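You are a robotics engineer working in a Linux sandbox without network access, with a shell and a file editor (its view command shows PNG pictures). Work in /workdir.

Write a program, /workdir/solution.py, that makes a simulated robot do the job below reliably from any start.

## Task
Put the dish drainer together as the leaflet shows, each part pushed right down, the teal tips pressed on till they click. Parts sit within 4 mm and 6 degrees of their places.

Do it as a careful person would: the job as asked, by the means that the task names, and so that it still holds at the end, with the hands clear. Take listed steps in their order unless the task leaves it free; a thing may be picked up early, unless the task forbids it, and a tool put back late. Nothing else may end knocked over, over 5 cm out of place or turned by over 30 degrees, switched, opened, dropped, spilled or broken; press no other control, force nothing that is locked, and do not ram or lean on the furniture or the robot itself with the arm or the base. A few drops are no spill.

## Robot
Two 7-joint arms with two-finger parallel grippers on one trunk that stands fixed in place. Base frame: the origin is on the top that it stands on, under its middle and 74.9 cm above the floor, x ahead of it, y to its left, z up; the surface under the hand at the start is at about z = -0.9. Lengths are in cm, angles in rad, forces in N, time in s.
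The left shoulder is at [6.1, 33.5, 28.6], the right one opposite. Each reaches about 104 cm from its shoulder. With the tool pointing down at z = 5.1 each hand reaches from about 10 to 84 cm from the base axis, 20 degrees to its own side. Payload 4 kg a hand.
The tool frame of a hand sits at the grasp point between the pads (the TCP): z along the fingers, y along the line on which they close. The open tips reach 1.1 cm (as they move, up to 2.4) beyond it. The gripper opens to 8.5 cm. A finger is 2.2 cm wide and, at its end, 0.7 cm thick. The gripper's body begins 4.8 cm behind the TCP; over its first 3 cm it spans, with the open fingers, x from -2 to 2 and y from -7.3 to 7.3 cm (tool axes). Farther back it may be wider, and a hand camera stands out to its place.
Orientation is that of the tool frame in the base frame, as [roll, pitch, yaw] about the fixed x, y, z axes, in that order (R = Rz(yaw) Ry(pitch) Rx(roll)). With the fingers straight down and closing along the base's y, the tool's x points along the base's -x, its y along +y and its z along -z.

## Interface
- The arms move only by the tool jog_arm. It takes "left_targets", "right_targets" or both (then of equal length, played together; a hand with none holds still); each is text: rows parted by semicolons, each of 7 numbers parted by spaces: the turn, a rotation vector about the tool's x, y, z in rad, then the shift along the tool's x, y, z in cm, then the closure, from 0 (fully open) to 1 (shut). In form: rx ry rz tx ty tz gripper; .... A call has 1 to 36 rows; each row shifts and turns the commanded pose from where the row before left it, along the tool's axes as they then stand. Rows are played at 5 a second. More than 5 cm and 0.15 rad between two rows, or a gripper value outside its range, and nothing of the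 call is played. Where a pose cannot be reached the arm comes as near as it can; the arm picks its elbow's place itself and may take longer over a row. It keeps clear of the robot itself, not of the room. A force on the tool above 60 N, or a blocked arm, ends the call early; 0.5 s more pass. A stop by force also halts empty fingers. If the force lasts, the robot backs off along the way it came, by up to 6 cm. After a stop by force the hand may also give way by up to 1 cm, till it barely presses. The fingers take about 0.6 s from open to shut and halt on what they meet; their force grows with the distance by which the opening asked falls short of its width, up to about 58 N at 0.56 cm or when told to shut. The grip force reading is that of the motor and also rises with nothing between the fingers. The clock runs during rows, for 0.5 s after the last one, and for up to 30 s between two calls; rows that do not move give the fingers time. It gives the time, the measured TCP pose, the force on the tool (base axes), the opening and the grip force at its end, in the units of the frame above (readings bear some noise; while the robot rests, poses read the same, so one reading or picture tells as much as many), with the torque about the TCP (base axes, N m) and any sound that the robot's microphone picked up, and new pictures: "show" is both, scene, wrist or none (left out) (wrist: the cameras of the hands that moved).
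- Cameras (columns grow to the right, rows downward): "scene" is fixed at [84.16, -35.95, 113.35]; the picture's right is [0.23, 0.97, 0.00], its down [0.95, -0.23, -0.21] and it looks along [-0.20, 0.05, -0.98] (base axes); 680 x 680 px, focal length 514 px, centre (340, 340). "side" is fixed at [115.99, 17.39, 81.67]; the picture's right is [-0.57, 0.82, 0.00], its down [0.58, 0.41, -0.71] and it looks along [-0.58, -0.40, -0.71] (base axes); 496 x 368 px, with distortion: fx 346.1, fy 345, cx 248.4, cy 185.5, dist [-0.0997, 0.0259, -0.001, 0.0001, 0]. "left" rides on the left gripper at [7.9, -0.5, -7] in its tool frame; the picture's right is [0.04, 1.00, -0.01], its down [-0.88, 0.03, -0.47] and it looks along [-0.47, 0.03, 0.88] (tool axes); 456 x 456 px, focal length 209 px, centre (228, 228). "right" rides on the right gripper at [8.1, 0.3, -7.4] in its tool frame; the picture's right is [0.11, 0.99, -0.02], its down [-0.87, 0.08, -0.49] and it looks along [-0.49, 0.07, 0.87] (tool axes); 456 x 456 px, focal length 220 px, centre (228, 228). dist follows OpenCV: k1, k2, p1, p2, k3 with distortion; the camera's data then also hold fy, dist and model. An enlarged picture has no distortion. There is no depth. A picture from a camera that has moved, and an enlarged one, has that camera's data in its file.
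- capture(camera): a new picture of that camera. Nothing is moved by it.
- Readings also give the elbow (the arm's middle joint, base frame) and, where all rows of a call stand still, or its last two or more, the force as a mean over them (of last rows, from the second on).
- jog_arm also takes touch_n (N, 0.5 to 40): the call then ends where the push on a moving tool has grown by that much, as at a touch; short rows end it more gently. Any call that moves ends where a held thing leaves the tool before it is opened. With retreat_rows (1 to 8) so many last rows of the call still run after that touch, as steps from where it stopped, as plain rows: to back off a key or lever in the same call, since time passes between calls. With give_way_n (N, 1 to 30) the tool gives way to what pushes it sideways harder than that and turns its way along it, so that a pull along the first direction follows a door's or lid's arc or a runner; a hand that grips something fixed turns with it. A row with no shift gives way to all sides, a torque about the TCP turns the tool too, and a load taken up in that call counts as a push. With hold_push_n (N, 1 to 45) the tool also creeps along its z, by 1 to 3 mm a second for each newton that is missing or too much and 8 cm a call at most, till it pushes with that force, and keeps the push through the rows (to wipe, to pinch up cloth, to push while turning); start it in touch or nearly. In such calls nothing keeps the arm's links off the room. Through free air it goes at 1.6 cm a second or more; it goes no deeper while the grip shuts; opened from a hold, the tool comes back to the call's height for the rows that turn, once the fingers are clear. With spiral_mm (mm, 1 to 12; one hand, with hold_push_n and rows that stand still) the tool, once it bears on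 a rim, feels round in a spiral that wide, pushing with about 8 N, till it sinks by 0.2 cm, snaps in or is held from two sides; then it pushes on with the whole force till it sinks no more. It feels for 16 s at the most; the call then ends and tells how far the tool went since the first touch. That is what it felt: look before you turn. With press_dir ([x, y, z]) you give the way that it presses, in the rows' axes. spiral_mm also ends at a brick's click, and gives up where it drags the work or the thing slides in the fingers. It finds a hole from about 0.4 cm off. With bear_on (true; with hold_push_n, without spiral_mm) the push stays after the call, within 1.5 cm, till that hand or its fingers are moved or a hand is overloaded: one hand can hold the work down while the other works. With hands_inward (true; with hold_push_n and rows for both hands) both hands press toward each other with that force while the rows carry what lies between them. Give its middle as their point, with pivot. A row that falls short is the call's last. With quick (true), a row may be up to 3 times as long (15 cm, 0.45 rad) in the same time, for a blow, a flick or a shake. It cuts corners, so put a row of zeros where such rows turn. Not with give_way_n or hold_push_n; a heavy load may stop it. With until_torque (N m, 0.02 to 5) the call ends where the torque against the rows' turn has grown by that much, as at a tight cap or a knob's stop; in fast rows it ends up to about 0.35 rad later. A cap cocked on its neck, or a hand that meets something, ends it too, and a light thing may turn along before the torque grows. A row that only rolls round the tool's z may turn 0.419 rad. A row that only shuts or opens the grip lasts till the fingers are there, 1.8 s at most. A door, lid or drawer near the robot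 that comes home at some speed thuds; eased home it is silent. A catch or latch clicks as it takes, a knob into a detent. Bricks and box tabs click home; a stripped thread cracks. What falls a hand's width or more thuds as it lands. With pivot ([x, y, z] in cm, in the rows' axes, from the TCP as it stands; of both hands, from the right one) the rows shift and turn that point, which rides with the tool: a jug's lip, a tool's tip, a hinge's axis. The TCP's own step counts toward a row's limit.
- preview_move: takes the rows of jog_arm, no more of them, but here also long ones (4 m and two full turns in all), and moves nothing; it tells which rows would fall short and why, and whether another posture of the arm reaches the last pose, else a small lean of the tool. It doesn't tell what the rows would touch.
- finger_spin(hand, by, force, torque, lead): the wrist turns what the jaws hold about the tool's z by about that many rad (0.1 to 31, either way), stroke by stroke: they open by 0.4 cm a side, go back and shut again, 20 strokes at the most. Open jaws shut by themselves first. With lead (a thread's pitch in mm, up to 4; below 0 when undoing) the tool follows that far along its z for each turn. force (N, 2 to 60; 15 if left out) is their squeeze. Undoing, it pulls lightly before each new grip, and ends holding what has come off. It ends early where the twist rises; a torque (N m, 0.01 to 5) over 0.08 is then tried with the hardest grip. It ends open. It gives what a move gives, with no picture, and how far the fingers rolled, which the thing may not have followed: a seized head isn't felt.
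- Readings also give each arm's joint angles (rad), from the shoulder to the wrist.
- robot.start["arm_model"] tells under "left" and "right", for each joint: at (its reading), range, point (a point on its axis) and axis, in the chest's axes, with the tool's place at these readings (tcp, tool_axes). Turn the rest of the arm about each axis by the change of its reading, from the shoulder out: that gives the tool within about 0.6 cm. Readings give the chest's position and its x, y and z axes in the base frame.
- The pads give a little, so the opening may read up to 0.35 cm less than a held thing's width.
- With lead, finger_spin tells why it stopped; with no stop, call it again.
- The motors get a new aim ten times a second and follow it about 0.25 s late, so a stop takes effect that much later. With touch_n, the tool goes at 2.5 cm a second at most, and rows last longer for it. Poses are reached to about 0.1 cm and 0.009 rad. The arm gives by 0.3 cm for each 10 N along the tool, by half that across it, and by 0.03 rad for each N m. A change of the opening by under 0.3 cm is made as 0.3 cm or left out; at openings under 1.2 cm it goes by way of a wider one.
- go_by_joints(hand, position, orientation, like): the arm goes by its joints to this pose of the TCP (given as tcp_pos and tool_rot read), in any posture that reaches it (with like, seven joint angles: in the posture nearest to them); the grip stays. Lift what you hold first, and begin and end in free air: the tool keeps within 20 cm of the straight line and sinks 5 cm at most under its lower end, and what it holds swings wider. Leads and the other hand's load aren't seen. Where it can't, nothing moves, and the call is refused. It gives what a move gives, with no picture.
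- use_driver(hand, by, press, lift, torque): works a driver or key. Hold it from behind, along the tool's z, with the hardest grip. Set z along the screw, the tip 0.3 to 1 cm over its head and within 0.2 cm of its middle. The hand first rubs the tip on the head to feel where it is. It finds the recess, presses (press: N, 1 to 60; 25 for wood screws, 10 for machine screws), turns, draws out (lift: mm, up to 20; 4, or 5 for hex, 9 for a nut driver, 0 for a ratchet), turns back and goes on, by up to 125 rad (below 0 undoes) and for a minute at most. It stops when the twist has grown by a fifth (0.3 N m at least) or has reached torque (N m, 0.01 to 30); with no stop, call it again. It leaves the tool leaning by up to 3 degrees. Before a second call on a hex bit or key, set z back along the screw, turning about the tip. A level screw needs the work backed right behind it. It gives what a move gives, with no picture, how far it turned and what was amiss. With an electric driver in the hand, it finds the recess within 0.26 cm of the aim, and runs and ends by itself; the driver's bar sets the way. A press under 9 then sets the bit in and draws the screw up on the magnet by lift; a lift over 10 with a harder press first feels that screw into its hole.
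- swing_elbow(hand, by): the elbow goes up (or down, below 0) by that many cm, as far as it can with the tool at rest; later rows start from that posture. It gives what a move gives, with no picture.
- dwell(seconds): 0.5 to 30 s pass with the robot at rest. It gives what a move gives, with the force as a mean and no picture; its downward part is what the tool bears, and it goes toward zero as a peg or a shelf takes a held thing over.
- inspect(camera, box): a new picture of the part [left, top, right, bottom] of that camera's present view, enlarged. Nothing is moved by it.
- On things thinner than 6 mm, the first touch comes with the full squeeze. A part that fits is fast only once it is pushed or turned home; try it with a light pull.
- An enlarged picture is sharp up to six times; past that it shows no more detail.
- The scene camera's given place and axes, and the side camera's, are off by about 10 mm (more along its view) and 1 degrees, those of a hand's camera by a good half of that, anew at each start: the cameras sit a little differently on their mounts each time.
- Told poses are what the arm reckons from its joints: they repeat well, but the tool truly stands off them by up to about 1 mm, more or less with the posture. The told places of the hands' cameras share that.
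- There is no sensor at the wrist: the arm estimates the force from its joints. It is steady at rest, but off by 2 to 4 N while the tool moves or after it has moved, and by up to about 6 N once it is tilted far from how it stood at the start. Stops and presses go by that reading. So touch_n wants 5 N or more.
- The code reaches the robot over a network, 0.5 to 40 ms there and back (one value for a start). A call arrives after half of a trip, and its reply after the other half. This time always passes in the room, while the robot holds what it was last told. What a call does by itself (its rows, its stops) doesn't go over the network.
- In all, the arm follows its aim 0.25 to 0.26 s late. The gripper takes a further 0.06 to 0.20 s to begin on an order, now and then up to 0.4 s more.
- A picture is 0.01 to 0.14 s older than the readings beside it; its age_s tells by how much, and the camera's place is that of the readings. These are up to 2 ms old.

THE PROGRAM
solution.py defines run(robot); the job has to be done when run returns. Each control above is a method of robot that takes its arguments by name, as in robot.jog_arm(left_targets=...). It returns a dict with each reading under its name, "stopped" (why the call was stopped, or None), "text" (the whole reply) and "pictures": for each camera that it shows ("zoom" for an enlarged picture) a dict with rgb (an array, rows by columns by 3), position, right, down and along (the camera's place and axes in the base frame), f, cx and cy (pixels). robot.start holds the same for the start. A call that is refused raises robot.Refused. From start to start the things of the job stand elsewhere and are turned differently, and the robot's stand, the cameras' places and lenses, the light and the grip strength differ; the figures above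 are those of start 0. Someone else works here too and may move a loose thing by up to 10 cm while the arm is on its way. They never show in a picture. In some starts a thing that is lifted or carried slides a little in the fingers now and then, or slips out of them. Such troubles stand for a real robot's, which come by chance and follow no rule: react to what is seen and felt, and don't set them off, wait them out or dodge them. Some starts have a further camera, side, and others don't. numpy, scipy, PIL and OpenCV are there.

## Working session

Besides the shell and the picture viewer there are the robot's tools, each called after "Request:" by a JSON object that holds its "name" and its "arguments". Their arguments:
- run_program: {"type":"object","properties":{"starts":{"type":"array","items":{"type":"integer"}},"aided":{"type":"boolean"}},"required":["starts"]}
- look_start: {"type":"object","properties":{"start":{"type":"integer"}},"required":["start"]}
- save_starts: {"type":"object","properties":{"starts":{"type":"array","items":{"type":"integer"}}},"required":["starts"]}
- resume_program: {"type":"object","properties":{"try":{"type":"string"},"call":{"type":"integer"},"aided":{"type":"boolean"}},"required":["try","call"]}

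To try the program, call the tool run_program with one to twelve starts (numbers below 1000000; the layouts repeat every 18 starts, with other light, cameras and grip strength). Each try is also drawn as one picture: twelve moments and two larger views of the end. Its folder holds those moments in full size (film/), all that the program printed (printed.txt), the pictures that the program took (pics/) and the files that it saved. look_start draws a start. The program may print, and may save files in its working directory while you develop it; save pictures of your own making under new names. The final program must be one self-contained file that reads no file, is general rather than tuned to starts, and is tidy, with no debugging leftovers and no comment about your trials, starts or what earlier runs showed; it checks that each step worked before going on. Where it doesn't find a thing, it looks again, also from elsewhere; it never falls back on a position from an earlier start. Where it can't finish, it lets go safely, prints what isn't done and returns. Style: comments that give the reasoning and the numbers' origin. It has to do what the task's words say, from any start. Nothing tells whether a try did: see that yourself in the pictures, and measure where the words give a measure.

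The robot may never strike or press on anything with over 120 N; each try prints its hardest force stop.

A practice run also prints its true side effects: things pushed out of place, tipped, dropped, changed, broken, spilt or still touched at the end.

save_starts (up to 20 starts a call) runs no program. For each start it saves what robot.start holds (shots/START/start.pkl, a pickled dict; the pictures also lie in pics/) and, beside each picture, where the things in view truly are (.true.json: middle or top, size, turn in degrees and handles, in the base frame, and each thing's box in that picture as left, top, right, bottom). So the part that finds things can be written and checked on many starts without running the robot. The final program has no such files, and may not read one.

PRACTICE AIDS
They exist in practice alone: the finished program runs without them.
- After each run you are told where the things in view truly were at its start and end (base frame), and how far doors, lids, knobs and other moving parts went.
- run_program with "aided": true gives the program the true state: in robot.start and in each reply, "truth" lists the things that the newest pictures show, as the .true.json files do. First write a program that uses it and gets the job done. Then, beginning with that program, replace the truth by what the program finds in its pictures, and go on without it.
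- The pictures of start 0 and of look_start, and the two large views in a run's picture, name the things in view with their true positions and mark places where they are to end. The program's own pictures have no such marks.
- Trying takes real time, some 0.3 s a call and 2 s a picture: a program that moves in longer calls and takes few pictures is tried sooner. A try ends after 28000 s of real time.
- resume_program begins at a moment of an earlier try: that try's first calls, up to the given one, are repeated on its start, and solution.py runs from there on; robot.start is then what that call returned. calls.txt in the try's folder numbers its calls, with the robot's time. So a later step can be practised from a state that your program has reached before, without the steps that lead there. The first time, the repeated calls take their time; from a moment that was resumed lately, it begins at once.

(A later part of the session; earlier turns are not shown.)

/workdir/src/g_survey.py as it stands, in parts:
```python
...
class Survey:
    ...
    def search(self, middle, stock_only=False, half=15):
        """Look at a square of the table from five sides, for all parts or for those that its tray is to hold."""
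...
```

```bash
cd /workdir; cp -r src /tmp/src_044; grep -E "PLAN|TROUBLE|TAMP|force|STRAIGHT" runs/044_start74/dev.txt | sed -E 's/ +/ /g' | cut -c1-140 | sed -n 9,30p
```

```text
 567.9 #453 === PLAN 8 peg left cost 0.0 at [43.334 30.972 -0.145] lean 0.00 0.00 open 2.7 [0. 0. 1.15]
 608.9 #488 === PLAN 9 peg left cost 0.0 at [50.639 29.912 -0.148] lean 0.00 0.00 open 2.7 [0. 0. 1.15]
 646.5 #522 === PLAN 10 peg left cost 0.0 at [46.305 30.098 -0.15 ] lean 0.00 0.00 open 2.7 [0. 0. 1.15]
 683.0 #556 === PLAN 11 peg left cost 0.0 at [56.944 29.226 -0.146] lean 0.00 0.00 open 2.7 [0. 0. 1.15]
 719.0 #590 === PLAN 12 tip left cost 0.5 at [48.39 34.688 -0.16 ] lean 0.00 0.00 open 3.2 [0. 0. 1.846]
 786.0 #650 === TAMP 12 tip right
 830.9 #680 === PLAN 13 tip left cost 0.5 at [52.569 33.902 -0.163] lean 0.00 0.00 open 3.2 [0. 0. 1.846]
 885.7 #722 === TAMP 13 tip right
 930.2 #753 === PLAN 14 tip left cost 0.4 at [58.515 32.642 -0.157] lean 0.00 0.00 open 3.2 [0. 0. 1.846]
 984.0 #794 === TAMP 14 tip left
1009.1 #814 > jog_arm {'hold_push_n': np.float64(31.9), 'press_dir': [-0.01259851088690865, 0.01464473857655366, 0.9998133871655537]} stoppe
1012.2 #821 === PLAN 15 tip left cost 2.2 at [42.355 34.474 -0.156] lean 0.31 0.31 open 3.2 [0. 0. 2.346]
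1056.5 #859 === TAMP 15 tip left
1096.0 #893 TROUBLE the tip does not stand in its place
1113.4 #919 === PLAN 15 tip left cost 1.9 at [48.831 5.665 9.137] lean 0.30 0.16 open 3.2 [0. 0. 2.346]
1141.6 #937 TROUBLE the peg is not seen where it was
1216.6 #986 TROUBLE the peg is not seen where it was
1231.6 #1011 === PLAN 15 tip left cost 0.8 at [21.476 53.804 -0.625] lean 0.07 0.05 open 3.2 [0. 0. 2.146]
1257.5 #1029 TROUBLE the peg is not seen where it was
1325.6 #1075 TROUBLE the peg is not seen where it was
1340.3 #1100 === PLAN 15 tip left cost 0.5 at [34.182 50.198 -0.512] lean 0.06 0.06 open 3.2 [0. 0. 1.846]
1366.0 #1118 TROUBLE the peg is not seen where it was
```

View /workdir/runs/044_start74/film.png

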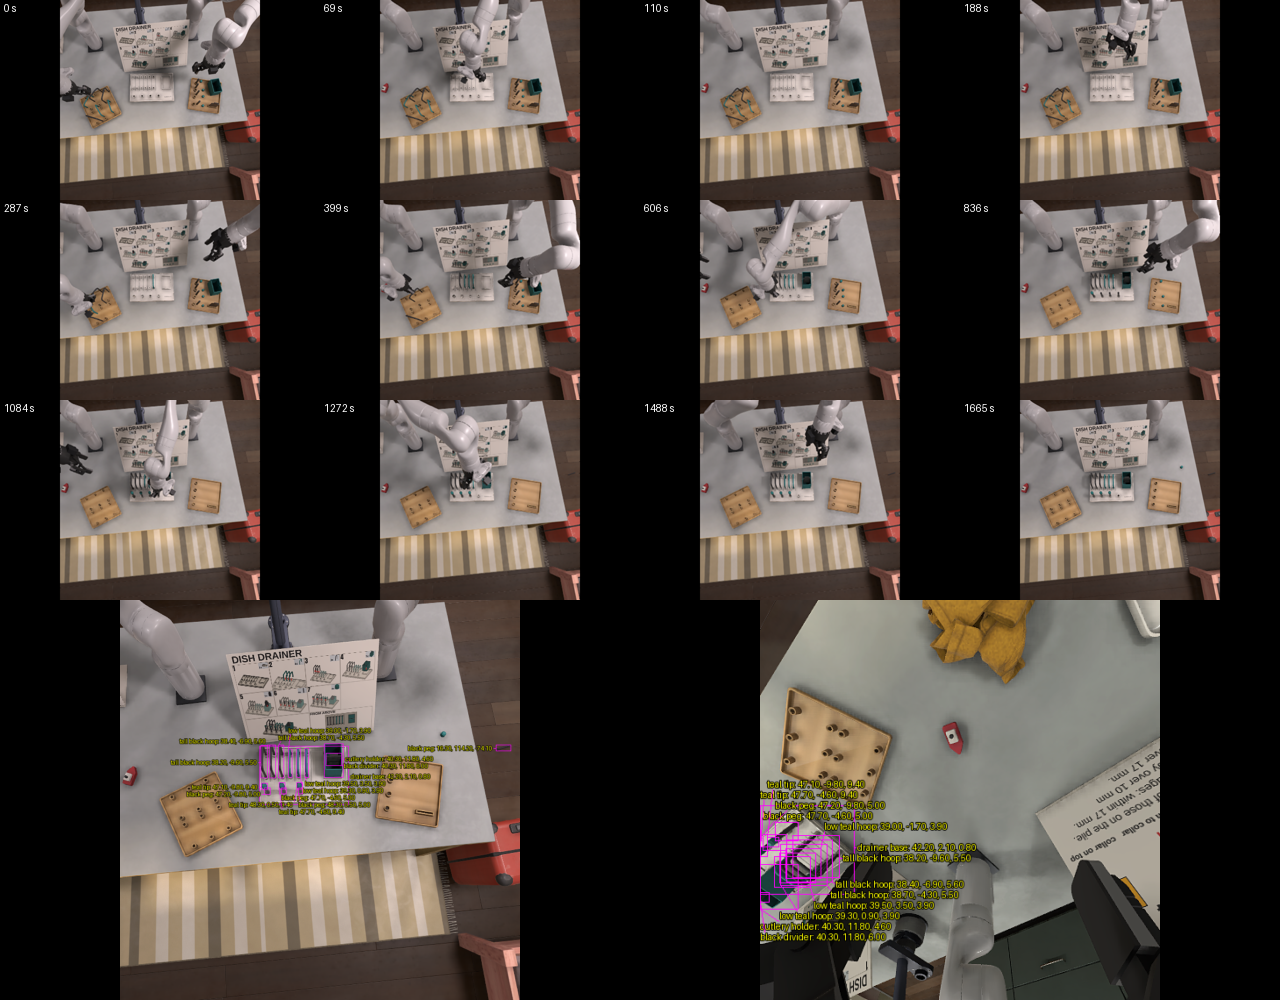

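```bash
cd /workdir && awk '$1>=960 && $1<=1235' runs/044_start74/dev.txt | grep -vE "lookout|SWING|swung|   fallen|   tray|touch_n" | sed -E 's/ +/ /g; s/base \[.*//; s/0\././g' | cut -c1-135
```

```text
 96.5 #771 sight 2 1.58 peg .96/141 base .89/671 tip 1.00/34 [-.09 .02 .07] [-.004 -. -. ]
 962.5 #774 sight 2 1.58 peg .97/130 base .89/614 tip 1.00/35 [ .01 -.02 -.01] [-.003 -.001 . ]
 965.0 #776 touch .88 [ .024 -.019 .881] [.2, .7, 4.0]
 966.5 #777 push 2 [ .024 -.009 .891] [.4, .5, 2.7] 1.58 [-.003 .001 -. ]
 968.0 #778 push 5 [-.036 .071 .841] [-.4, -.6, 5.3] 1.58 [ .004 -.002 .001]
 969.5 #779 push 8 [-.056 .031 .811] [-.1, -.2, 6.7] 1.58 [ .003 -.003 .001]
 971.0 #780 push 10 [-.056 .041 .721] [-.1, -.8, 1.0] 1.58 [ .001 -. .001]
 972.5 #781 push 12 [-.036 .021 .691] [-.5, -.4, 13.3] 1.58 [ . -.002 .001]
 974.0 #782 push 15 [-.066 .061 .671] [.0, -.5, 14.8] 1.58 [-.003 -.003 -. ]
 975.6 #783 push 18 [-.036 .021 .641] [-.6, -.7, 17.1] 1.58 [-.001 .002 . ]
 977.1 #784 push 19 [-.026 .011 .641] [-.9, -.6, 18.8] 1.58 [-.001 .002 . ]
 979.3 #786 ease .0 [-.086 .031 .911] [-.1, -.3, .7]
 984.0 #794 CHECK .98 0 [ .03 -.064 .848] tilt .027 tip 
 984.0 #794 === TAMP 14 tip left
 986.2 #799 CHECK .97 0 [ .043 -.051 .83 ] tilt .027 tip 
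 989.7 #801 touch .84 [-.017 -.05 .843] [.0, .9, 1.3]
 991.2 #802 push 2 [-.097 -.02 .773] [-.1, .7, 2.7] .0 [ .006 -.003 -.003]
 992.8 #803 push 5 [-.097 . .723] [.1, .7, 5.2] .0 [ .005 -.004 -.003]
 994.3 #804 push 8 [-.117 .05 .673] [.1, .5, 6.0] .0 [ .002 -.005 -.003]
 995.8 #805 push 10 [-.067 .02 .603] [-.4, .5, 1.4] .0 [-.001 -.003 -.003]
 997.3 #806 push 12 [-.087 .01 .593] [.1, .7, 11.8] .0 [-.002 -.003 -.003]
 998.8 #807 push 14 [-.067 -.02 .563] [-.2, .8, 13.4] .0 [ .002 -.005 -.003]
100.3 #808 push 17 [-.097 .03 .533] [.6, .0, 16.4] .0 [ .003 -. -.003]
1001.8 #809 push 19 [-.067 .01 .513] [.4, .5, 19.5] .0 [ .001 -.002 -.003]
1003.4 #810 push 22 [-.087 .03 .433] [1.0, -.3, 21.6] .0 [-.001 -.005 -.004]
1004.9 #811 push 24 [-.067 .01 .403] [.2, .1, 24.0] .0 [-.001 -.006 -.004]
1006.4 #812 push 27 [-.087 -.03 .343] [.6, .3, 27.3] .0 [ .004 -.002 -.004]
1007.9 #813 push 29 [-.087 -.04 .303] [.7, .3, 28.9] .0 [ .005 -.004 -.004]
1009.1 #814 > jog_arm {'hold_push_n': np.float64(31.9), 'press_dir': [-.01259851088690865, .01464473857655366, .9998133871655537]} stop
1009.1 #814 push 0 [-.157 .05 -.027] [.7, .7, 1.2] .0 [ .006 -.003 -.002]
1009.8 #815 ease .0 [-.187 .05 .023] [1.0, .5, -.4]
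1012.2 #821 CHECK .97 0 [-.019 -.061 -.083] tilt .005 tip 
1012.2 #821 === PLAN 15 tip left cost 2.2 at [42.355 34.474 -.156] lean .31 .31 open 3.2 [. . 2.346]
1017.4 #823 pre-grasp .99 84 [ .013 -.129 -.001] [ . . -.]
1021.9 #826 pre-grasp 1.0 77 [ .024 .012 -.001] [. . .]
1026.1 #829 gripped 1.58 of 1.59 [1.4, -.5, 3.8] [.03 .03 .039]
1032.9 #836 sight 2 1.58 peg .99/172 base .85/646 tip .98/45 [-.06 .01 .14] [-.003 .007 . ]
1034.8 #839 sight 2 1.58 peg .99/168 base .82/631 tip .98/43 [-.03 -.01 .02] [ .008 . -.001]
1037.3 #841 touch .83 [.067 .006 .831] [2.3, -.3, 2.8]
1038.8 #842 push 2 [ .047 -.014 .831] [2.4, -.8, 2.8] 1.58 [.001 . .001]
104.3 #843 push 5 [.007 .056 .811] [2.4, -1.1, 5.1] 1.58 [ .001 . -.001]
1041.8 #844 push 8 [-.043 .016 .761] [2.6, -.9, 7.1] 1.58 [ . -. .]
1043.4 #845 push 10 [.027 .026 .681] [1.9, -.4, 9.3] 1.58 [-.005 .004 .001]
1044.9 #846 push 12 [.037 .046 .651] [2.8, -1.2, 13.0] 1.58 [-.003 .008 .002]
1046.4 #847 push 15 [.047 .036 .641] [2.5, -1.1, 14.6] 1.58 [-.004 .006 . ]
1047.9 #848 push 18 [.027 .046 .631] [2.5, -.3, 17.7] 1.58 [-.005 .004 .001]
1049.4 #849 push 19 [.017 .046 .621] [2.4, -.6, 18.1] 1.55 [-.005 .004 .001]
1051.7 #851 ease .0 [.117 .116 .811] [1.7, -1.2, .9]
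1056.5 #859 CHECK .92 0 [.095 .004 .842] tilt .085 tip 
1056.5 #859 === TAMP 15 tip left
1059.2 #864 CHECK .97 0 [ .102 -.002 .828] tilt .085 tip 
1062.6 #866 touch .86 [.021 .013 .862] [.7, -1.0, 1.5]
1064.1 #867 push 2 [-.059 .013 .772] [1.6, -.5, 2.2] .0 [ .002 -. -.001]
1065.6 #868 push 5 [-.029 .023 .702] [1.2, -.8, 4.5] .0 [ .001 -.002 -.001]
1067.1 #869 push 8 [-.019 .033 .672] [1.5, -.7, 7.1] .0 [-.001 .004 .001]
1068.6 #870 push 10 [-.059 .063 .622] [1.2, -1.4, 9.1] .0 [-.003 .002 .001]
107.1 #871 push 12 [-.039 .033 .582] [1.5, -1.4, 12.0] .0 [ .004 -. . ]
1071.7 #872 push 15 [-.039 .033 .562] [1.6, -1.3, 15.1] .0 [ .003 -.001 . ]
1073.2 #873 push 18 [-.079 .053 .492] [1.0, -.6, 17.3] .0 [ .003 -.001 . ]
1074.7 #874 push 20 [-.129 .023 .402] [1.3, -.3, 19.7] .0 [ .006 .003 -.001]
1076.2 #875 push 22 [-.139 .043 .362] [1.0, -.4, 21.7] .0 [ .005 .002 -.001]
1077.7 #876 push 25 [-.029 .103 .242] [1.2, -.6, 25.2] .0 [ .003 .001 -.001]
1079.2 #877 push 28 [-.069 .073 .232] [1.1, -.3, 26.9] .0 [ .003 .001 -.001]
108.7 #878 push 30 [-.079 .083 .222] [.9, -.3, 29.7] .0 [ .003 -.004 . ]
1082.2 #879 push 32 [-.069 .133 .212] [.8, -.7, 31.6] .0 [.004 .004 .001]
1083.8 #880 push 35 [-.049 .133 .202] [.9, -.4, 34.4] .0 [.003 .003 .001]
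1085.3 #881 push 38 [-.099 .173 .182] [.7, -.7, 36.5] .0 [ .002 .001 -.001]
1086.8 #882 push 40 [-.119 .163 .172] [.6, -.4, 39.7] .0 [.001 . .001]
1088.3 #883 push 42 [-.079 .133 .162] [.7, -.5, 42.4] .0 [-. -.004 .001]
1089.8 #884 push 44 [-.099 .173 .152] [.6, -.4, 44.0] .0 [.006 .004 .002]
1093.6 #887 ease .0 [-.099 .103 .572] [1.7, .2, .5]
1096.0 #893 CHECK .99 0 [-.17 -.311 .4 ] tilt .456 tip 
1096.0 #893 TROUBLE the tip does not stand in its place
1113.4 #919 SEARCH [48.898, 5.694] 369 20
1113.4 #919 missing {}
1113.4 #919 === PLAN 15 tip left cost 1.9 at [48.831 5.665 9.137] lean .30 .16 open 3.2 [. . 2.346]
1128.8 #923 pre-grasp 1.0 7 [-.006 -.014 -. ] [-. . .]
1132.1 #926 pre-grasp 1.0 12 [-.006 -.02 -. ] [-. . .001]
1137.6 #930 gripped 1.55 of 1.59 [1.8, .9, 2.0] [.103 .062 .306]
1141.6 #937 sight 2 1.55 peg .37/194 base .87/461 tip .83/24 [-.14 .01 .29] [.006 .089 . ]
1141.6 #937 TROUBLE the peg is not seen where it was
1151.3 #940 > jog_arm {} {'right hand out of reach, approached as far as the arm can': 'row 13 (row 13: joint 6 at its end (1 is at the
1168.7 #966 SEARCH [48.985, 5.209] 395 20
1168.7 #966 missing {}
1189.1 #974 sight 2 1.55 peg .39/165 base .74/544 tip 1.00/11 [ .03 .02 -.02] [-.02 .001 -.001]
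1197.4 #977 SPOT left [2. 52.068 -.644] .45
121.4 #981 set down -.23934873040036253
1216.6 #986 TROUBLE the peg is not seen where it was
1231.6 #1011 SEARCH [22.0, 54.069] 420 20
1231.6 #1011 missing {}
1231.6 #1011 === PLAN 15 tip left cost .8 at [21.476 53.804 -.625] lean .07 .05 open 3.2 [. . 2.146]
```

```bash
cd /workdir/dev && cat see2.py | head -40; python3 see2.py 044_start74 858 859 892 893 936 937 2>&1 | tail -3; grep -n "class Place" -A60 ../src/*.py | cut -d- -f3- | cut -c1-130
```

```text
import sys; sys.path.insert(0,'/workdir/dev')
from off import *
r=Run(sys.argv[1]); ims=[]
for c in sys.argv[2:]:
  for v in r.views(int(c),int(c)):
    r.restore(v.n); ims.append(overlay(r.scene,v,None,1.2))
mont(ims,min(4,len(ims)),'/tmp/m.png')
../src/b_models.py:136:class Place:
    """Where a part belongs: on the base, on the part in another place, or on a tray. It goes in by depth."""

    def __init__(self, kind, spot, yaw, depth, on=None, tray=None):
        self.kind, self.spot, self.yaw, self.depth, self.on, self.tray = kind, np.array(spot), yaw, depth, on, tray
        self.part, self.tried, self.tamped = None, False, False

    def host(self, scene):
        return self.on.part if self.on else self.tray or scene.base

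    def frame(self, scene, like=None):
        """The part's pose when home; of the poses that look the same, the one nearest to like."""
        frame = self.host(scene).frame @ pose(self.spot * scene.scale, (0, 0, self.yaw))
        if like is None:
            return frame
        off = yaw_of(inverse(frame) @ like)
        return frame @ turned(z=off if self.kind in ROUND_KINDS else np.pi * round(off / np.pi))

    def height(self, scene, frame):
        return (frame - self.frame(scene))[2, 3]

    def holds(self, scene, frame, askew=None):
        """Whether a part at this pose is in this place or on its mouth; a tip can jam at 15 degrees."""
        off, askew = inverse(self.frame(scene, frame)) @ frame, askew or (0.45 if self.kind == "tip" else 0.2)
        return (length(off[:2, 3]) < 0.5 and -0.5 < off[2, 3] < self.depth * scene.scale + 0.3
                and length(turn_of(off)) < askew)


def leaflet():
    """The places in the order of the leaflet's steps 2 to 7 (step 1 is the base itself).

    The hoops are fitted from the holder's end outward, which leaves one side of each free.
    """
    hoops = [Place("low hoop" if i >= 3 else "tall hoop", (HOOP_XS[i], HOOP_Y, FLOOR), np.pi / 2, 1.6)
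             for i in (5, 4, 3, 2, 1, 0)]
    holder = Place("holder", (SEAT_X, SEAT_Y, FLOOR), 0, 1.16)
    divider = Place("divider", (0, 0, HOLDER_FLOOR), 0, 7.43, holder)
    pegs = [Place("peg", (x, PEG_Y, FLOOR), 0, 1.8) for x in PEG_XS]
    tips = [Place("tip", (0, 0, PEG_SHOULDER), 0, 0.85, peg) for peg in pegs]
    return [*hoops, holder, divider, *pegs, *tips]
```

View /tmp/m.png

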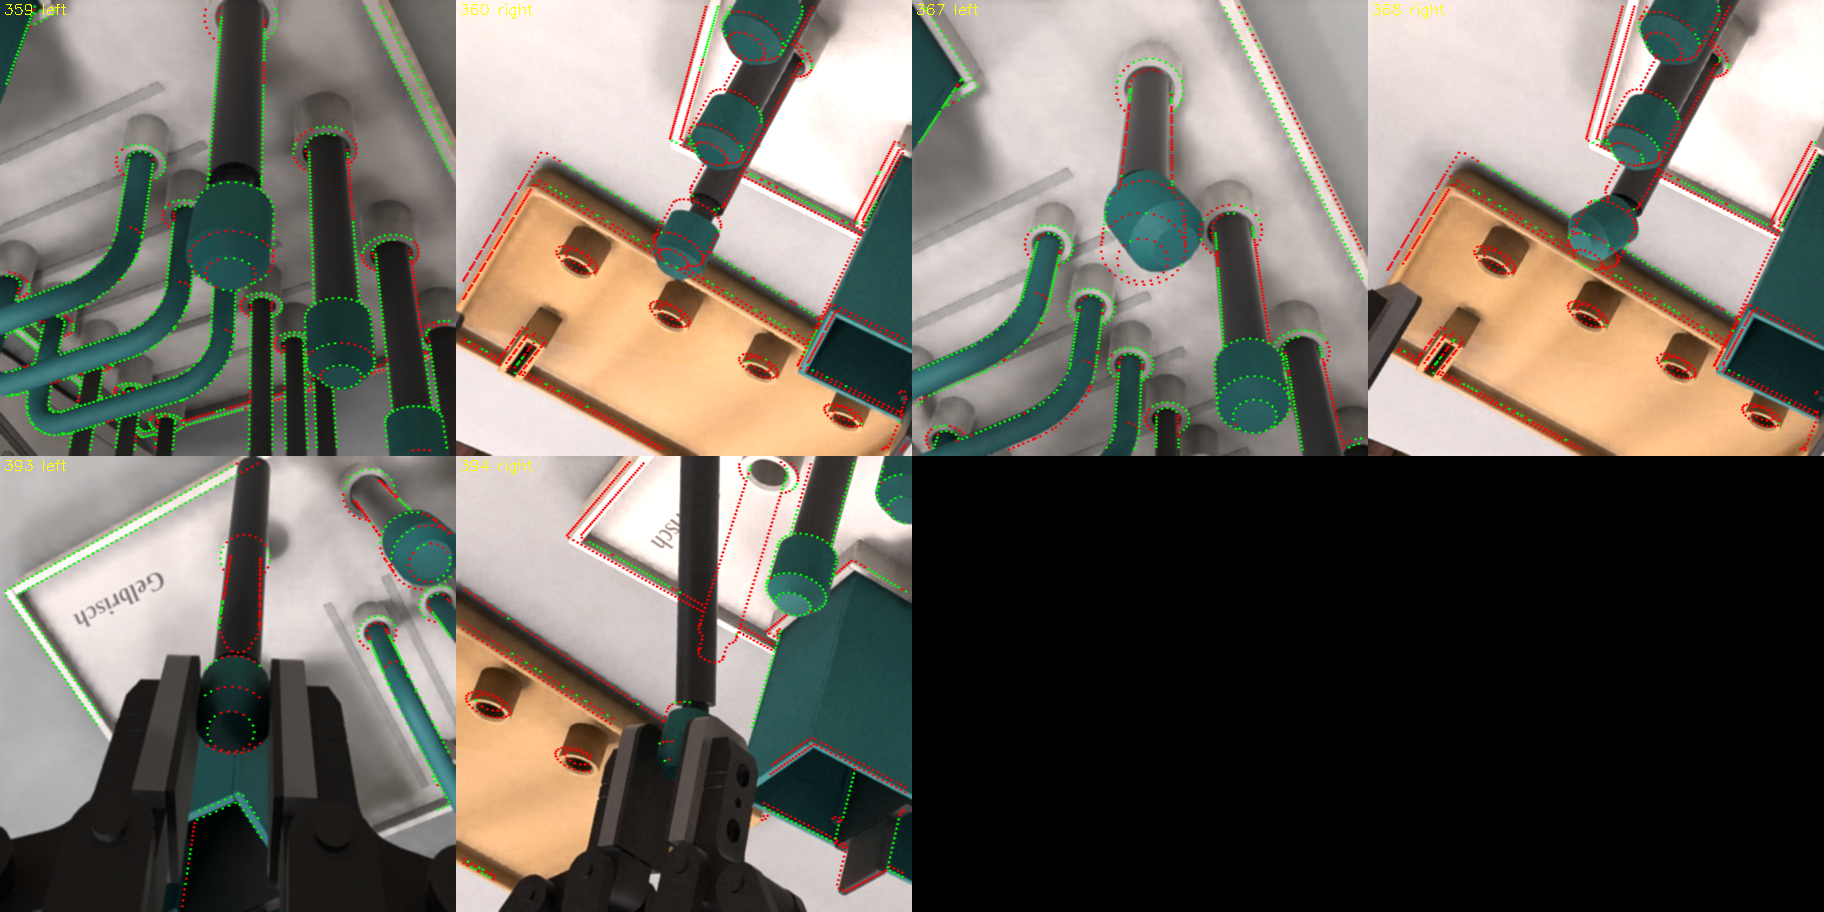

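```bash
cd /workdir/dev && cat > t22.py <<'EOF'
import glob,re,sys
import numpy as np
rows=[]
for d in sorted(glob.glob('/workdir/runs/0[2-9]*')):
    try: L=open(d+'/dev.txt').read().splitlines()
    except: continue
    for i,l in enumerate(L):
        if '=== TAMP' in l and ' tip ' in l:
            ch=[];st=False;F=0
            for x in L[i+1:]:
                if '=== PLAN' in x or '=== TAMP' in x or len(ch)==2: break
                st|='STRAIGHTEN' in x
                m=re.search(r'  push (\d+)',x)
                if m: F=max(F,int(m.group(1)))
                m=re.search(r'CHECK ([\d.]+) 0 \[(.*?)\] tilt ([\d.]+)',x)
                if m: v=[float(t) for t in m.group(2).split()]; ch.append((float(m.group(3)),round(np.hypot(*v[:2]),2),v[2]))
            if len(ch)==2: rows.append((ch[0],ch[1],st,F,d[14:].replace('_start','/')))
for r in sorted(rows,reverse=True)[:34]: print('tilt %.2f off %.2f z %.2f'%r[0],'-> %.2f %.2f %.2f'%r[1],'STR' if r[2] else '',r[3],r[4])
print(len(rows),[ (r[0][0],r[1],r[4]) for r in sorted(rows,reverse=True)[34:] if r[1][2]>0.17])
EOF
python3 t22.py
```

```text
tilt 0.27 off 0.17 z 0.38 -> 0.08 0.08 0.02 STR 31 026/46
tilt 0.26 off 0.23 z 0.40 -> 0.00 0.02 -0.11 STR 28 027/40
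tilt 0.11 off 0.14 z 0.79 -> 0.04 0.19 0.20  31 023/42
tilt 0.10 off 0.11 z 0.82 -> 0.03 0.05 -0.16  31 023/42
tilt 0.10 off 0.08 z 0.87 -> 0.01 0.05 -0.11  26 023/40
tilt 0.09 off 0.10 z 0.83 -> 0.46 0.35 0.40  44 044/74
tilt 0.08 off 0.04 z 0.84 -> 0.01 0.06 -0.10  30 044/74
tilt 0.07 off 0.05 z 0.99 -> 0.00 0.07 -0.09  31 023/40
tilt 0.07 off 0.06 z 0.78 -> 0.01 0.04 -0.15  31 023/42
tilt 0.06 off 0.19 z 0.80 -> 0.01 0.23 -0.09  32 033/48
tilt 0.05 off 0.03 z 0.52 -> 0.00 0.03 -0.12  24 033/48
tilt 0.05 off 0.03 z 0.79 -> 0.00 0.03 -0.12  26 023/45
tilt 0.05 off 0.17 z 0.81 -> 0.00 0.10 -0.12  35 041/48
tilt 0.04 off 0.14 z 0.46 -> 0.01 0.09 -0.06  20 023/37
tilt 0.04 off 0.02 z 0.84 -> 0.00 0.04 -0.16  26 023/42
tilt 0.04 off 0.05 z 0.87 -> 0.02 0.02 -0.19  26 023/45
tilt 0.04 off 0.11 z 0.83 -> 0.02 0.01 -0.15  32 041/48
tilt 0.04 off 0.01 z 0.34 -> 0.03 0.04 -0.12  20 023/37
tilt 0.04 off 0.05 z 0.35 -> 0.01 0.00 -0.11  33 033/52
tilt 0.04 off 0.14 z 0.85 -> 0.00 0.01 -0.09  27 041/48
tilt 0.04 off 0.10 z 0.85 -> 0.02 0.04 -0.13  27 044/74
tilt 0.04 off 0.07 z 0.87 -> 0.01 0.04 -0.09  31 023/40
tilt 0.03 off 0.09 z 0.40 -> 0.01 0.08 -0.12  32 032/43
tilt 0.03 off 0.02 z 0.27 -> 0.01 0.01 -0.01  21 042/60
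tilt 0.03 off 0.02 z 0.57 -> 0.03 0.02 -0.05  26 023/36
tilt 0.03 off 0.07 z 0.83 -> 0.01 0.06 -0.08  29 044/74
tilt 0.03 off 0.11 z 0.41 -> 0.01 0.09 -0.14  20 023/37
tilt 0.02 off 0.04 z 0.20 -> 0.00 0.07 0.03  11 042/69
tilt 0.02 off 0.03 z 0.60 -> 0.01 0.05 -0.06  26 023/36
tilt 0.02 off 0.03 z 0.49 -> 0.03 0.05 -0.03  20 023/38
tilt 0.02 off 0.10 z 0.59 -> 0.01 0.09 -0.13  37 023/46
tilt 0.02 off 0.07 z 0.28 -> 0.01 0.07 -0.14  35 042/66
tilt 0.02 off 0.06 z 0.56 -> 0.27 0.18 0.30  44 023/46
tilt 0.02 off 0.05 z 0.47 -> 0.00 0.01 -0.11  20 023/45
53 [(0.019, (0.26, np.float64(0.22), 0.395), '023/40')]
```

```bash
cd /workdir && T=$(grep -m1 "PLAN 6" runs/044_start79/dev.txt | awk '{print $1}'); awk -v t=$T '$1>=t && $1<=t+330' runs/044_start79/dev.txt | grep -vE "lookout|SWING|swung|   fallen|   tray|touch_n" | sed -E 's/ +/ /g' | cut -c1-150 | head -70
```

```text
 439.6 #354 CHECK 0.99 0 [ 0.025 0.016 -0.062] tilt 0.008 tall hoop base [ 40.452 -18.271 -0.587]
 439.6 #354 === PLAN 6 holder left cost 0.1 at [55.319 11.398 -0.401] lean 0.00 0.00 open 6.9 [0. 0. 0.567]
 456.0 #360 pre-grasp 0.35 383 [-0.052 -0.029 -0.001] [-0. -0.001 -0.006]
 456.0 #360 TROUBLE the holder is no longer where it was
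 475.2 #386 SEARCH [55.319, 11.383] 187 20
 475.2 #386 missing {}
 475.2 #386 === PLAN 6 holder left cost 0.5 at [55.292 11.498 -0.388] lean 0.00 0.00 open 6.9 [0. 0. 1.667]
 491.8 #390 pre-grasp 0.55 357 [-0.108 -0.053 -0.001] [ 0.001 -0.001 -0.004]
 494.1 #393 pre-grasp 0.56 354 [-0.033 -0.014 -0.001] [0. 0.001 0. ]
 499.2 #396 gripped 5.29 of 5.27 [-0.9, -0.3, 3.1] [0.007 0.067 0.013]
 504.9 #403 SLID (np.float64(0.7028985507246377), 276) 72.8 79.00000000000001
 504.9 #403 sight 2 5.29 base 0.83/592 holder 0.79/277 [-0.21 0.01 0.82] [-0.007 0.001 -0.008]
 510.4 #406 sight 2 5.29 base 0.80/411 holder 0.75/297 [-0.01 -0.04 -0. ] [ 0.001 -0.001 0.007]
 518.1 #409 touch 0.17 [-0.02 -0.073 0.171] [0.4, -2.9, 1.7]
 519.7 #410 push 7 [-0.07 0.047 0.171] [-0.4, -2.2, 7.0] 5.29 [-0.003 0.003 0.002]
 521.2 #411 push 14 [-0.05 0.057 0.161] [-0.2, -1.2, 13.0] 5.29 [-0.007 0.003 0.002]
 522.7 #412 push 21 [-0.1 0.047 0.141] [0.8, 0.4, 22.2] 5.29 [-0.013 0.002 0.002]
 524.2 #413 push 28 [-0.12 0.037 0.121] [-3.2, 1.4, 26.6] 5.29 [-0.015 -0.001 -0.001]
 525.7 #414 push 31 [-0.07 0.057 0.091] [-3.6, 2.2, 32.1] 5.29 [-0.014 0. 0.001]
 527.2 #415 ease 0.0 [-0.12 0.047 0.141] [0.3, -0.8, 4.5]
 531.5 #421 BASE refound 0.6978085351787774 [-0.315 0.095 0.003] 0.0037522286955333772
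 531.5 #423 CHECK 0.61 0 [-0.739 0.014 0.382] tilt 0.202 holder base [ 39.96 -18.205 -0.714]
 531.5 #423 TROUBLE the holder does not stand in its place
 557.8 #450 SEARCH [39.011, -8.466] 219 20
 557.8 #450 missing {}
 557.8 #450 === PLAN 6 holder right cost 0.6 at [39.465 -8.454 1.089] lean 0.20 0.00 open 6.9 [0. 0. 0.567]
 574.6 #454 pre-grasp 0.9 183 [-0.059 0.038 0.002] [ 0.001 0. -0.019]
 577.1 #457 pre-grasp 0.89 187 [-0.019 -0.001 0.004] [ 0.001 0. -0.003]
 582.2 #460 gripped 5.37 of 5.27 [-1.4, 1.5, 1.1] [-0.022 0.033 0.038]
 586.3 #467 sight 2 5.37 base 0.93/594 holder 0.97/263 [ 0.06 -0.05 -0.21] [-0.043 0.028 -0.001]
 591.7 #470 sight 2 5.32 base 0.93/624 holder 0.88/286 [-0.02 0.03 0.06] [ 0.017 -0.004 0.004]
 598.8 #473 touch -0.07 [ 0.045 0.041 -0.074] [-2.2, 0.3, 3.7]
 600.3 #474 push 7 [-0.035 -0.029 -0.074] [-2.0, 2.4, 4.7] 5.32 [ 0.004 0.006 -0.003]
 601.8 #475 push 13 [-0.075 -0.019 -0.074] [-1.6, 2.6, 10.6] 5.32 [ 0.002 0.005 -0.003]
 603.3 #476 push 19 [-0.085 -0.009 -0.074] [-0.4, -0.8, 15.4] 5.32 [-0.005 0.001 -0.003]
 604.8 #477 push 23 [-0.125 -0.019 -0.074] [-0.2, 2.2, 18.7] 5.32 [-0.009 -0.002 -0.003]
 606.4 #478 ease 0.0 [-0.075 -0.069 -0.054] [-2.4, -0.4, 2.4]
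 611.0 #486 CHECK 0.95 0 [ 0.022 0.022 -0.079] tilt 0.003 holder base [ 40.437 -18.279 -0.517]
 611.0 #486 === PLAN 7 divider left cost 0.3 at [64.565 10.357 -0.026] lean 0.00 0.00 open 2.0 [0. 0. 1.037]
 628.2 #491 pre-grasp 0.85 174 [ 0.051 -0.001 -0. ] [0.002 0.009 0.024]
 628.2 #492 TROUBLE a tip near the divider has been moved
 649.9 #518 SEARCH [64.574, 10.357] 253 20
 649.9 #518 missing {}
 649.9 #518 === PLAN 7 divider left cost 0.4 at [64.748 10.353 -0.033] lean 0.00 0.00 open 2.0 [0. 0. 1.037]
 664.8 #522 pre-grasp 0.88 192 [ 0.025 -0.015 0. ] [-0.002 -0.011 0.03 ]
 667.2 #525 pre-grasp 0.64 187 [ 0.04 -0.017 0. ] [-0.001 -0.005 0.011]
 671.6 #528 gripped 0.35 of 0.38 [0.1, 0.2, 2.7] [ 0.058 -0.017 -0.011]
 679.9 #533 BASE refound 0.6325524044389642 [-0.031 -0.085 -0. ] -0.001329731527981659
 679.9 #535 sight 2 0.35 holder 0.74/406 base 0.60/276 divider 0.86/184 [-0.17 -0.06 0.21] [-0.003 0.002 0.004]
 684.9 #538 sight 2 0.35 holder 0.84/439 base 0.58/282 divider 0.77/196 [-0.12 -0. 0.31] [-0.005 -0.001 0.008]
 689.7 #541 touch 6.87 [0.059 0.1 6.872] [0.0, 1.8, 2.0]
 691.2 #542 push 7 [0.049 0.1 6.872] [0.8, 1.9, 8.2] 0.35 [ 0.006 -0.002 0.001]
 692.7 #543 push 14 [0.049 0.12 6.862] [0.0, 2.0, 14.6] 0.35 [ 0.005 -0.003 0.001]
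 694.2 #544 push 21 [0.059 0.1 6.862] [-0.5, 2.3, 21.9] 0.35 [ 0.004 -0.001 0.001]
 695.7 #545 push 28 [0.029 0.13 6.862] [0.1, 1.4, 27.5] 0.35 [ 0.001 -0.004 0.002]
 697.2 #546 push 31 [0.019 0.13 6.862] [-0.2, 1.9, 30.7] 0.35 [ 0.003 -0.004 0.002]
 698.8 #547 ease 0.0 [0.019 0.12 6.872] [0.8, 0.9, 5.3]
 698.8 #547 RETRY
 700.6 #551 sight 2 0.35 holder 0.83/440 base 0.59/276 divider 0.86/208 [ 0.04 -0. 0.09] [-0.005 -0.005 0.006]
 705.2 #554 touch 7.46 [-0.061 -0.061 7.461] [0.8, 1.2, 3.3]
 706.7 #555 push 7 [-0.021 0.009 7.481] [0.6, 0.7, 5.7] 0.35 [-0.002 0.002 0.001]
 708.2 #556 push 14 [-0.051 0.059 7.461] [0.2, 1.3, 13.5] 0.35 [-0.006 -0. 0.002]
 709.7 #557 push 21 [-0.031 0.039 7.451] [0.7, 1.3, 20.5] 0.35 [-0.01 0.001 0.003]
 711.2 #558 push 28 [-0.001 0.049 7.441] [1.0, 0.7, 27.4] 0.35 [-0.009 0.005 0.003]
 712.7 #559 push 31 [-0.021 -0.021 7.431] [0.8, 0.9, 30.7] 0.35 [-0.016 0.004 0.003]
 714.2 #560 ease 0.0 [-0.001 0.049 7.471] [1.9, -0.1, 5.5]
 714.2 #560 RETRY
 715.9 #564 sight 2 0.35 holder 0.85/442 base 0.60/300 divider 0.86/209 [-0.03 0.01 0.04] [ 0.003 0.001 -0.002]
 720.5 #567 touch 7.50 [ 0.018 -0.049 7.495] [0.5, -0.1, 3.4]
 722.0 #568 push 7 [-0.042 -0.019 7.515] [0.6, -0.6, 6.2] 0.35 [-0. -0.004 -0. ]
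```

View /workdir/runs/044_start79/film.png

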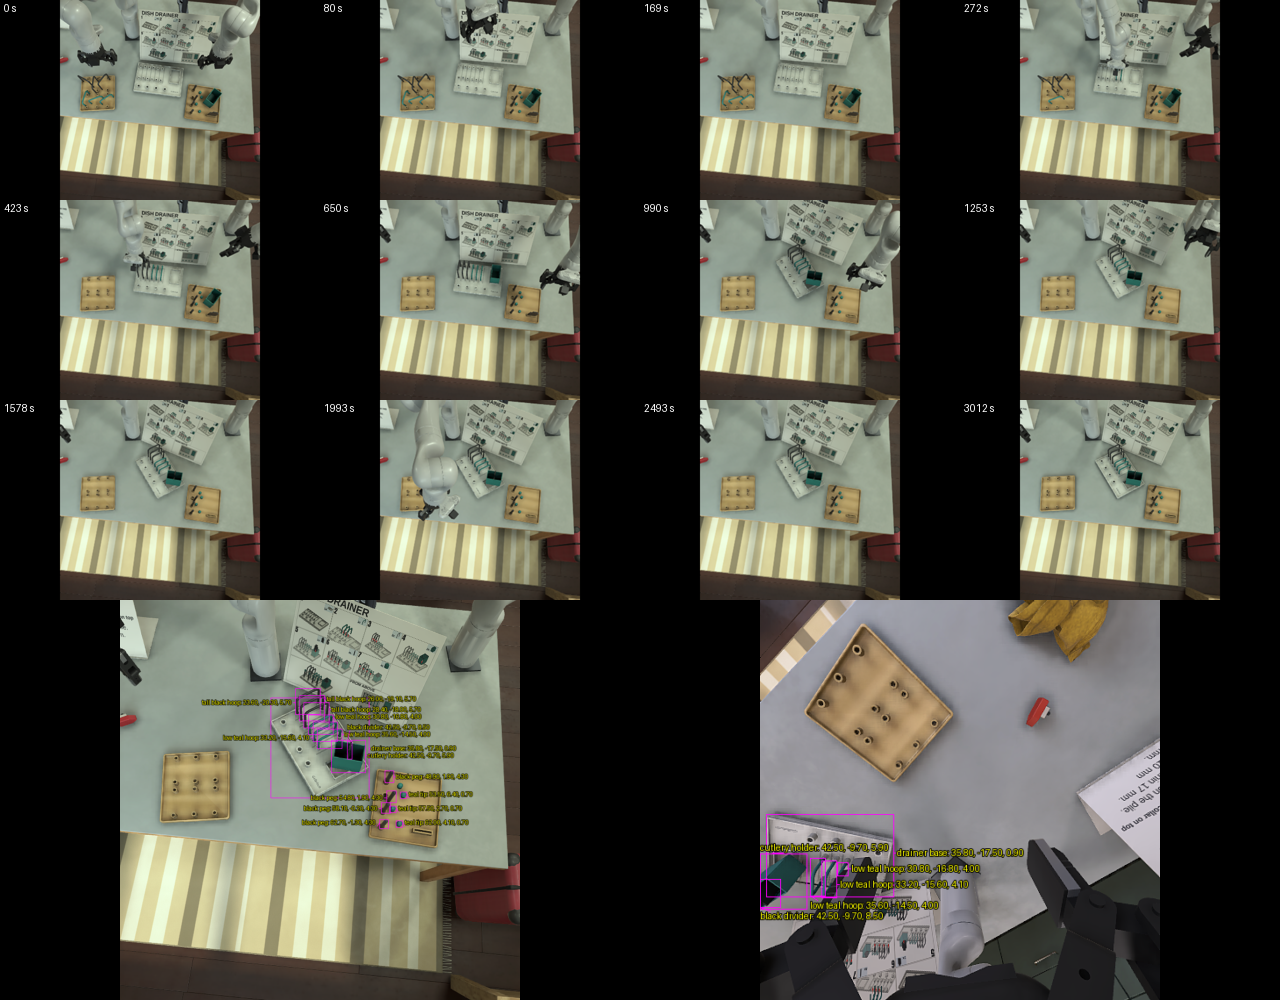

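```bash
cd /workdir && grep -E "CAL|lock|base guess" runs/044_start79/dev.txt | sed -E 's/ +/ /g' | cut -c1-200; echo; grep -h "CAL1" runs/04[234]*/dev.txt | sed -E 's/ +/ /g; s/0\././g' | cut -d' ' -f4- | cut -c1-130 | head -44
```

```text
 18.1 #12 base guess 0.99 0.9269327025766243 [ 40.8 -18.4 -0.5] 1.38
 64.2 #39 lock 0.67 [ 0.128 -1.47 1.881]
 64.2 #39 lock 1.0 [ 0.213 -0.627 2.513]
 64.2 #39 lock 1.0 [-0.186 -0.886 2.502]
 64.2 #39 lock 1.0 [-0.574 -0.69 2.541]
 64.2 #39 lock 1.0 [-0.006 -1.035 2.75 ]
 64.2 #39 CAL0 28.19421424743569 [ 40.524 -18.091 -0.484] [-0.271 -0.385 2.069] [-0.002 -0.015 0.017]
 64.2 #40 CAL1 27.426711120333966 [ 40.49 -18.157 -0.474] [-0.205 -0.726 3.127] [-0.005 -0.011 -0.004] [0.922 0.675] 17
 94.8 #68 lock 1.0 [-0.278 0.27 -0.183]
 94.8 #68 lock 1.0 [-0.279 0.21 0.102]
 94.8 #68 lock 1.0 [-0.143 0.202 0.307]
 94.8 #68 lock 1.0 [-0.25 0.208 0.12 ]
 94.8 #68 lock 1.0 [-0.347 0.149 0.513]
 94.8 #68 CAL0 28.23172730627785 [ 40.478 -18.199 -0.526] [-0.22 0.366 -0.89 ] [ 0.004 0. -0.014]
 94.8 #69 CAL1 28.222343521493592 [ 40.473 -18.189 -0.491] [-0.197 0.273 -0.918] [ 0.001 -0.002 -0.001] [1. 0.889] 21

CAL1 29.650833657371372 [46.018 -3.833 -.786] [-.081 .377 .047] [-.001 .006 .007] [.999 .906] 21
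CAL1 29.561409360567204 [46.067 -3.712 -.705] [-.066 .223 -.746] [-.004 -.003 -.006] [.999 .907] 21
CAL1 28.94003360060801 [48.25 -2.055 -.169] [-.668 -.678 -.217] [.008 .005 .003] [1. .897] 21
CAL1 28.918874239500436 [48.123 -2.195 -.182] [ .044 -.567 -.231] [.003 .005 .009] [.999 .88 ] 21
CAL1 28.2941355515536 [ 4.493 -18.154 -.58 ] [ .156 -.319 -.94 ] [ . -.014 -.005] [1. .824] 21
CAL1 28.33283490795484 [ 4.459 -18.237 -.571] [ .23 -.464 -.564] [-.003 -.007 -.007] [1. .841] 21
CAL1 29.34347568850631 [48.178 2.8 -.251] [.397 .443 .059] [-.009 .007 .002] [1. .906] 21
CAL1 29.392334467587602 [48.163 2.773 -.275] [ .004 1.098 -.03 ] [ .018 .006 -.005] [1. .924] 21
CAL1 3.998902409665355 [49.153 -2.866 -.41 ] [.553 .06 .84 ] [-.005 -.007 -.009] [.999 .912] 21
CAL1 31.038624994465295 [49.188 -2.895 -.399] [-.171 .007 -.287] [ .01 -.002 .009] [.999 .902] 21
CAL1 31.08980690040224 [56.154 -5.525 -.593] [-.078 -.117 .55 ] [ .007 -.002 .004] [1. .895] 21
CAL1 31.02528071632544 [56.121 -5.554 -.526] [.643 .074 .878] [ . . -.] [.948 .414] 17
CAL1 29.402557818706665 [ 51.143 -11.841 -.583] [ .098 -.179 -1.268] [-.007 .007 .003] [.999 .915] 21
CAL1 29.387643088016553 [ 51.139 -11.804 -.59 ] [.499 .268 .467] [-.007 .009 -.002] [.999 .915] 21
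CAL1 3.894552535062004 [52.245 -9.926 -.783] [-.341 -.163 -.364] [ .009 -.002 .002] [.997 .913] 21
CAL1 3.930668689314178 [52.297 -9.864 -.775] [.201 .215 .335] [-.001 -. -.002] [.989 .941] 21
CAL1 28.67046550561718 [55.102 6.325 -.522] [-.242 -.258 -.228] [ .002 -.004 -.006] [.998 .907] 21
CAL1 28.628739783203095 [55.14 6.401 -.494] [.029 .295 .261] [.005 .001 .003] [.999 .913] 21
CAL1 31.190220948670387 [45.971 -5.852 -.354] [-.062 -.015 .007] [-.002 .009 -.005] [.999 .919] 21
CAL1 31.186165324965426 [45.983 -5.829 -.299] [-.165 -.412 -.74 ] [-.008 .004 . ] [.999 .899] 21
CAL1 28.30320597187828 [44.876 13.572 -.413] [-.472 -.371 -1.109] [-.014 . . ] [1. .903] 21
CAL1 28.248388744200675 [44.887 13.631 -.345] [ .068 .073 -.492] [ .003 -.004 .002] [1. .89] 21
CAL1 3.636197896837388 [53.589 -4.538 -.446] [ .574 -.404 -.45 ] [-.002 -.009 -.003] [1. .901] 21
CAL1 3.703451782946537 [53.696 -4.604 -.388] [ .277 -.125 1.664] [.007 .006 .005] [.999 .897] 21
CAL1 3.955073743169137 [ 52.965 -26.434 -.818] [ .571 .215 -.452] [-.008 -.003 -.002] [.988 .925] 21
CAL1 31.049577247962606 [ 52.999 -26.429 -.924] [ .104 -.35 -.035] [-.005 .006 -.003] [.949 .93 ] 21
CAL1 29.888919390897467 [49.911 -9.126 -.82 ] [-.389 -.033 -.431] [-.001 .014 .002] [1. .917] 21
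CAL1 29.87352925138514 [49.838 -9.126 -.781] [-.556 -.009 -.566] [-.017 -.005 -.015] [1. .913] 21
CAL1 28.102399002678673 [42.292 2.092 -.647] [ .27 -.027 .411] [-.006 . .004] [.999 .899] 21
CAL1 28.080359780924645 [42.252 2.228 -.613] [.282 .171 .954] [-.001 -.004 -.01 ] [.999 .84 ] 21
CAL1 28.83604186618572 [56.914 .841 -.087] [-.04 -.086 .241] [.005 .001 .006] [.999 .889] 21
CAL1 28.938359426432694 [56.897 .82 -.2 ] [-.197 -.78 -.581] [ .003 -.002 -.01 ] [.998 .887] 21
CAL1 31.016626065396906 [6.758 -3.963 -.447] [-.15 -.261 .607] [-.003 .004 -.012] [.996 .882] 21
CAL1 31.05405506622279 [6.656 -4.061 -.489] [.103 .531 .32 ] [-.018 -.008 -.004] [.994 .905] 21
CAL1 29.6690150127288 [46.058 -3.762 -.829] [ .505 -.56 .774] [ .002 -.004 . ] [.999 .86 ] 21
CAL1 29.651212472071407 [46.056 -3.692 -.771] [-.437 -.458 .101] [ .01 -.004 -.006] [1. .868] 21
CAL1 28.96705863821072 [48.225 -2.011 -.227] [ .32 -.7 -.198] [ .001 -. -.007] [.998 .902] 21
CAL1 28.845653261589096 [48.311 -2.016 -.065] [-.578 .213 1.698] [-.006 .002 .005] [.999 .91 ] 21
CAL1 27.426711120333966 [ 4.49 -18.157 -.474] [-.205 -.726 3.127] [-.005 -.011 -.004] [.922 .675] 17
CAL1 28.222343521493592 [ 4.473 -18.189 -.491] [-.197 .273 -.918] [ .001 -.002 -.001] [1. .889] 21
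CAL1 29.355550139935247 [48.086 2.776 -.236] [-.397 .27 -.214] [-.006 -.003 -.006] [.997 .879] 21
CAL1 29.43314703843548 [48.111 2.766 -.366] [ .058 -.073 -1.39 ] [ .001 .001 -.002] [.999 .875] 21
CAL1 3.971694398064457 [49.222 -2.881 -.338] [ .199 .066 -.74 ] [ .009 -.004 .003] [1. .888] 21
CAL1 31.020109555379754 [49.193 -2.937 -.382] [ .021 -.187 .418] [-.01 .006 .003] [.999 .908] 21
```

```bash
cd /workdir && awk '$1>=722 && $1<=1000' runs/044_start79/dev.txt | grep -vE "lookout|SWING|swung|   fallen|   tray|touch_n| push " | sed -E 's/ +/ /g' | cut -c1-150 | head -48
```

```text
 729.6 #573 ease 0.0 [-0.042 -0.009 7.495] [0.2, -0.3, 4.0]
 729.6 #573 RETRY
 731.2 #577 sight 2 0.35 holder 0.83/445 base 0.61/301 divider 0.83/209 [0.01 0. 0.02] [-0.003 0.002 0.001]
 735.9 #580 touch 7.52 [-0.019 -0.032 7.521] [0.1, 2.1, 1.5]
 745.0 #586 ease 0.0 [ 0.011 -0.022 7.511] [-0.4, 0.6, 5.9]
 745.0 #586 RETRY
 746.6 #590 sight 2 0.35 holder 0.85/446 base 0.61/275 divider 0.92/209 [-0.02 0. 0.01] [ 0.005 0.004 -0.004]
 751.5 #593 touch 6.93 [ 0.033 -0.051 6.927] [0.1, 0.2, 3.3]
 760.7 #599 ease 0.0 [-0.037 0.049 6.897] [-0.7, -0.8, 6.3]
 760.7 #599 RETRY
 762.5 #603 sight 2 0.35 holder 0.82/447 base 0.61/275 divider 0.87/210 [-0.06 -0.01 0.04] [ 0.002 0.006 -0.002]
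 767.2 #606 touch 7.57 [ 0.002 -0.08 7.571] [-2.8, 1.0, 1.4]
 776.3 #612 ease 0.0 [0.032 0.03 7.561] [-1.5, 0.2, 4.7]
 776.3 #612 RETRY
 777.0 #613 TROUBLE the divider does not go in
 781.3 #619 BASE refound 0.7406103286384976 [-0.301 0.234 -0.137] -0.002266329851938309
 781.3 #621 sight 2 0.35 holder 0.95/406 base 0.90/251 divider 0.91/199 [0.05 0.04 0.22] [ 0.004 0.002 -0.007]
 786.6 #624 sight 2 0.35 holder 0.97/456 base 0.92/277 divider 0.85/219 [-0.01 -0.01 0.07] [0.003 0.005 0.002]
 796.1 #627 touch 0.09 [-0.021 0.082 0.093] [-0.5, 0.6, 3.7]
 802.1 #631 ease 0.0 [-0.031 0.092 0.093] [0.5, -1.5, 4.6]
 807.3 #637 BASE refound 0.549492385786802 [-0.017 0.075 -0.029] -0.0038241851052915887
 807.3 #639 CHECK 0.59 0 [0.03 0.054 0.636] tilt 0.008 divider base [ 40.596 -18.028 -1.546]
 807.3 #639 === TAMP 7 divider right
 829.6 #646 BASE refound 0.6546091015169195 [-0.097 -0.799 0.064] -0.017220119621760066
 829.6 #648 CHECK 0.38 0 [-0.15 0.034 0.135] tilt 0.021 divider base [ 40.418 -18.747 -1.454]
 829.6 #648 === STRAIGHTEN 0.020519627776028216
 845.0 #654 touch 0.25 [ 0.002 -0.036 0.252] [-1.4, 0.4, 2.4]
 854.1 #660 ease 0.0 [-0.058 0.024 0.252] [-1.4, -1.1, 4.7]
 862.5 #665 touch 0.88 [ 0.256 -0.357 0.899] [1.0, -3.7, 3.1]
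 874.6 #673 ease 0.0 [ 0.056 -0.397 0.629] [0.6, -5.6, 5.6]
 877.2 #677 BASE refound 0.6592827004219409 [-5.129 0.512 0.03 ] -0.9207589039645301
 877.2 #679 CHECK 0.19 0 [-0.138 0.233 -0.152] tilt 0.017 divider base [ 35.315 -18.109 -1.459]
 877.2 #679 TROUBLE the divider does not stand in its place
 903.3 #706 SEARCH [42.644, -11.655] 309 20
 903.3 #706 BASE refound 0.5095277547638773 [-0.049 0.472 0.066] -0.00463171139280133
 903.3 #706 gone? divider 0.09 359 [ 42.644 -11.655 0.136]
 903.3 #706 guesses divider [0.8 0.8 0.8 0.8 0.72 0.68 0.68 0.67 0.63 0.61]
 947.6 #731 SEARCH [35.315, -18.109] 329 20
 947.6 #731 BASE refound 0.8911819887429644 [0.422 0.03 0.628] 0.0010832255664263157
 947.6 #731 guesses divider [0.82 0.81 0.8 0.8 0.7 0.69 0.69 0.68 0.66 0.64]
 998.9 #758 SEARCH [56.974, 6.71] 349 20
 998.9 #758 guesses divider [0.78 0.77 0.76 0.75 0.71 0.67 0.66 0.65 0.64 0.64]
```

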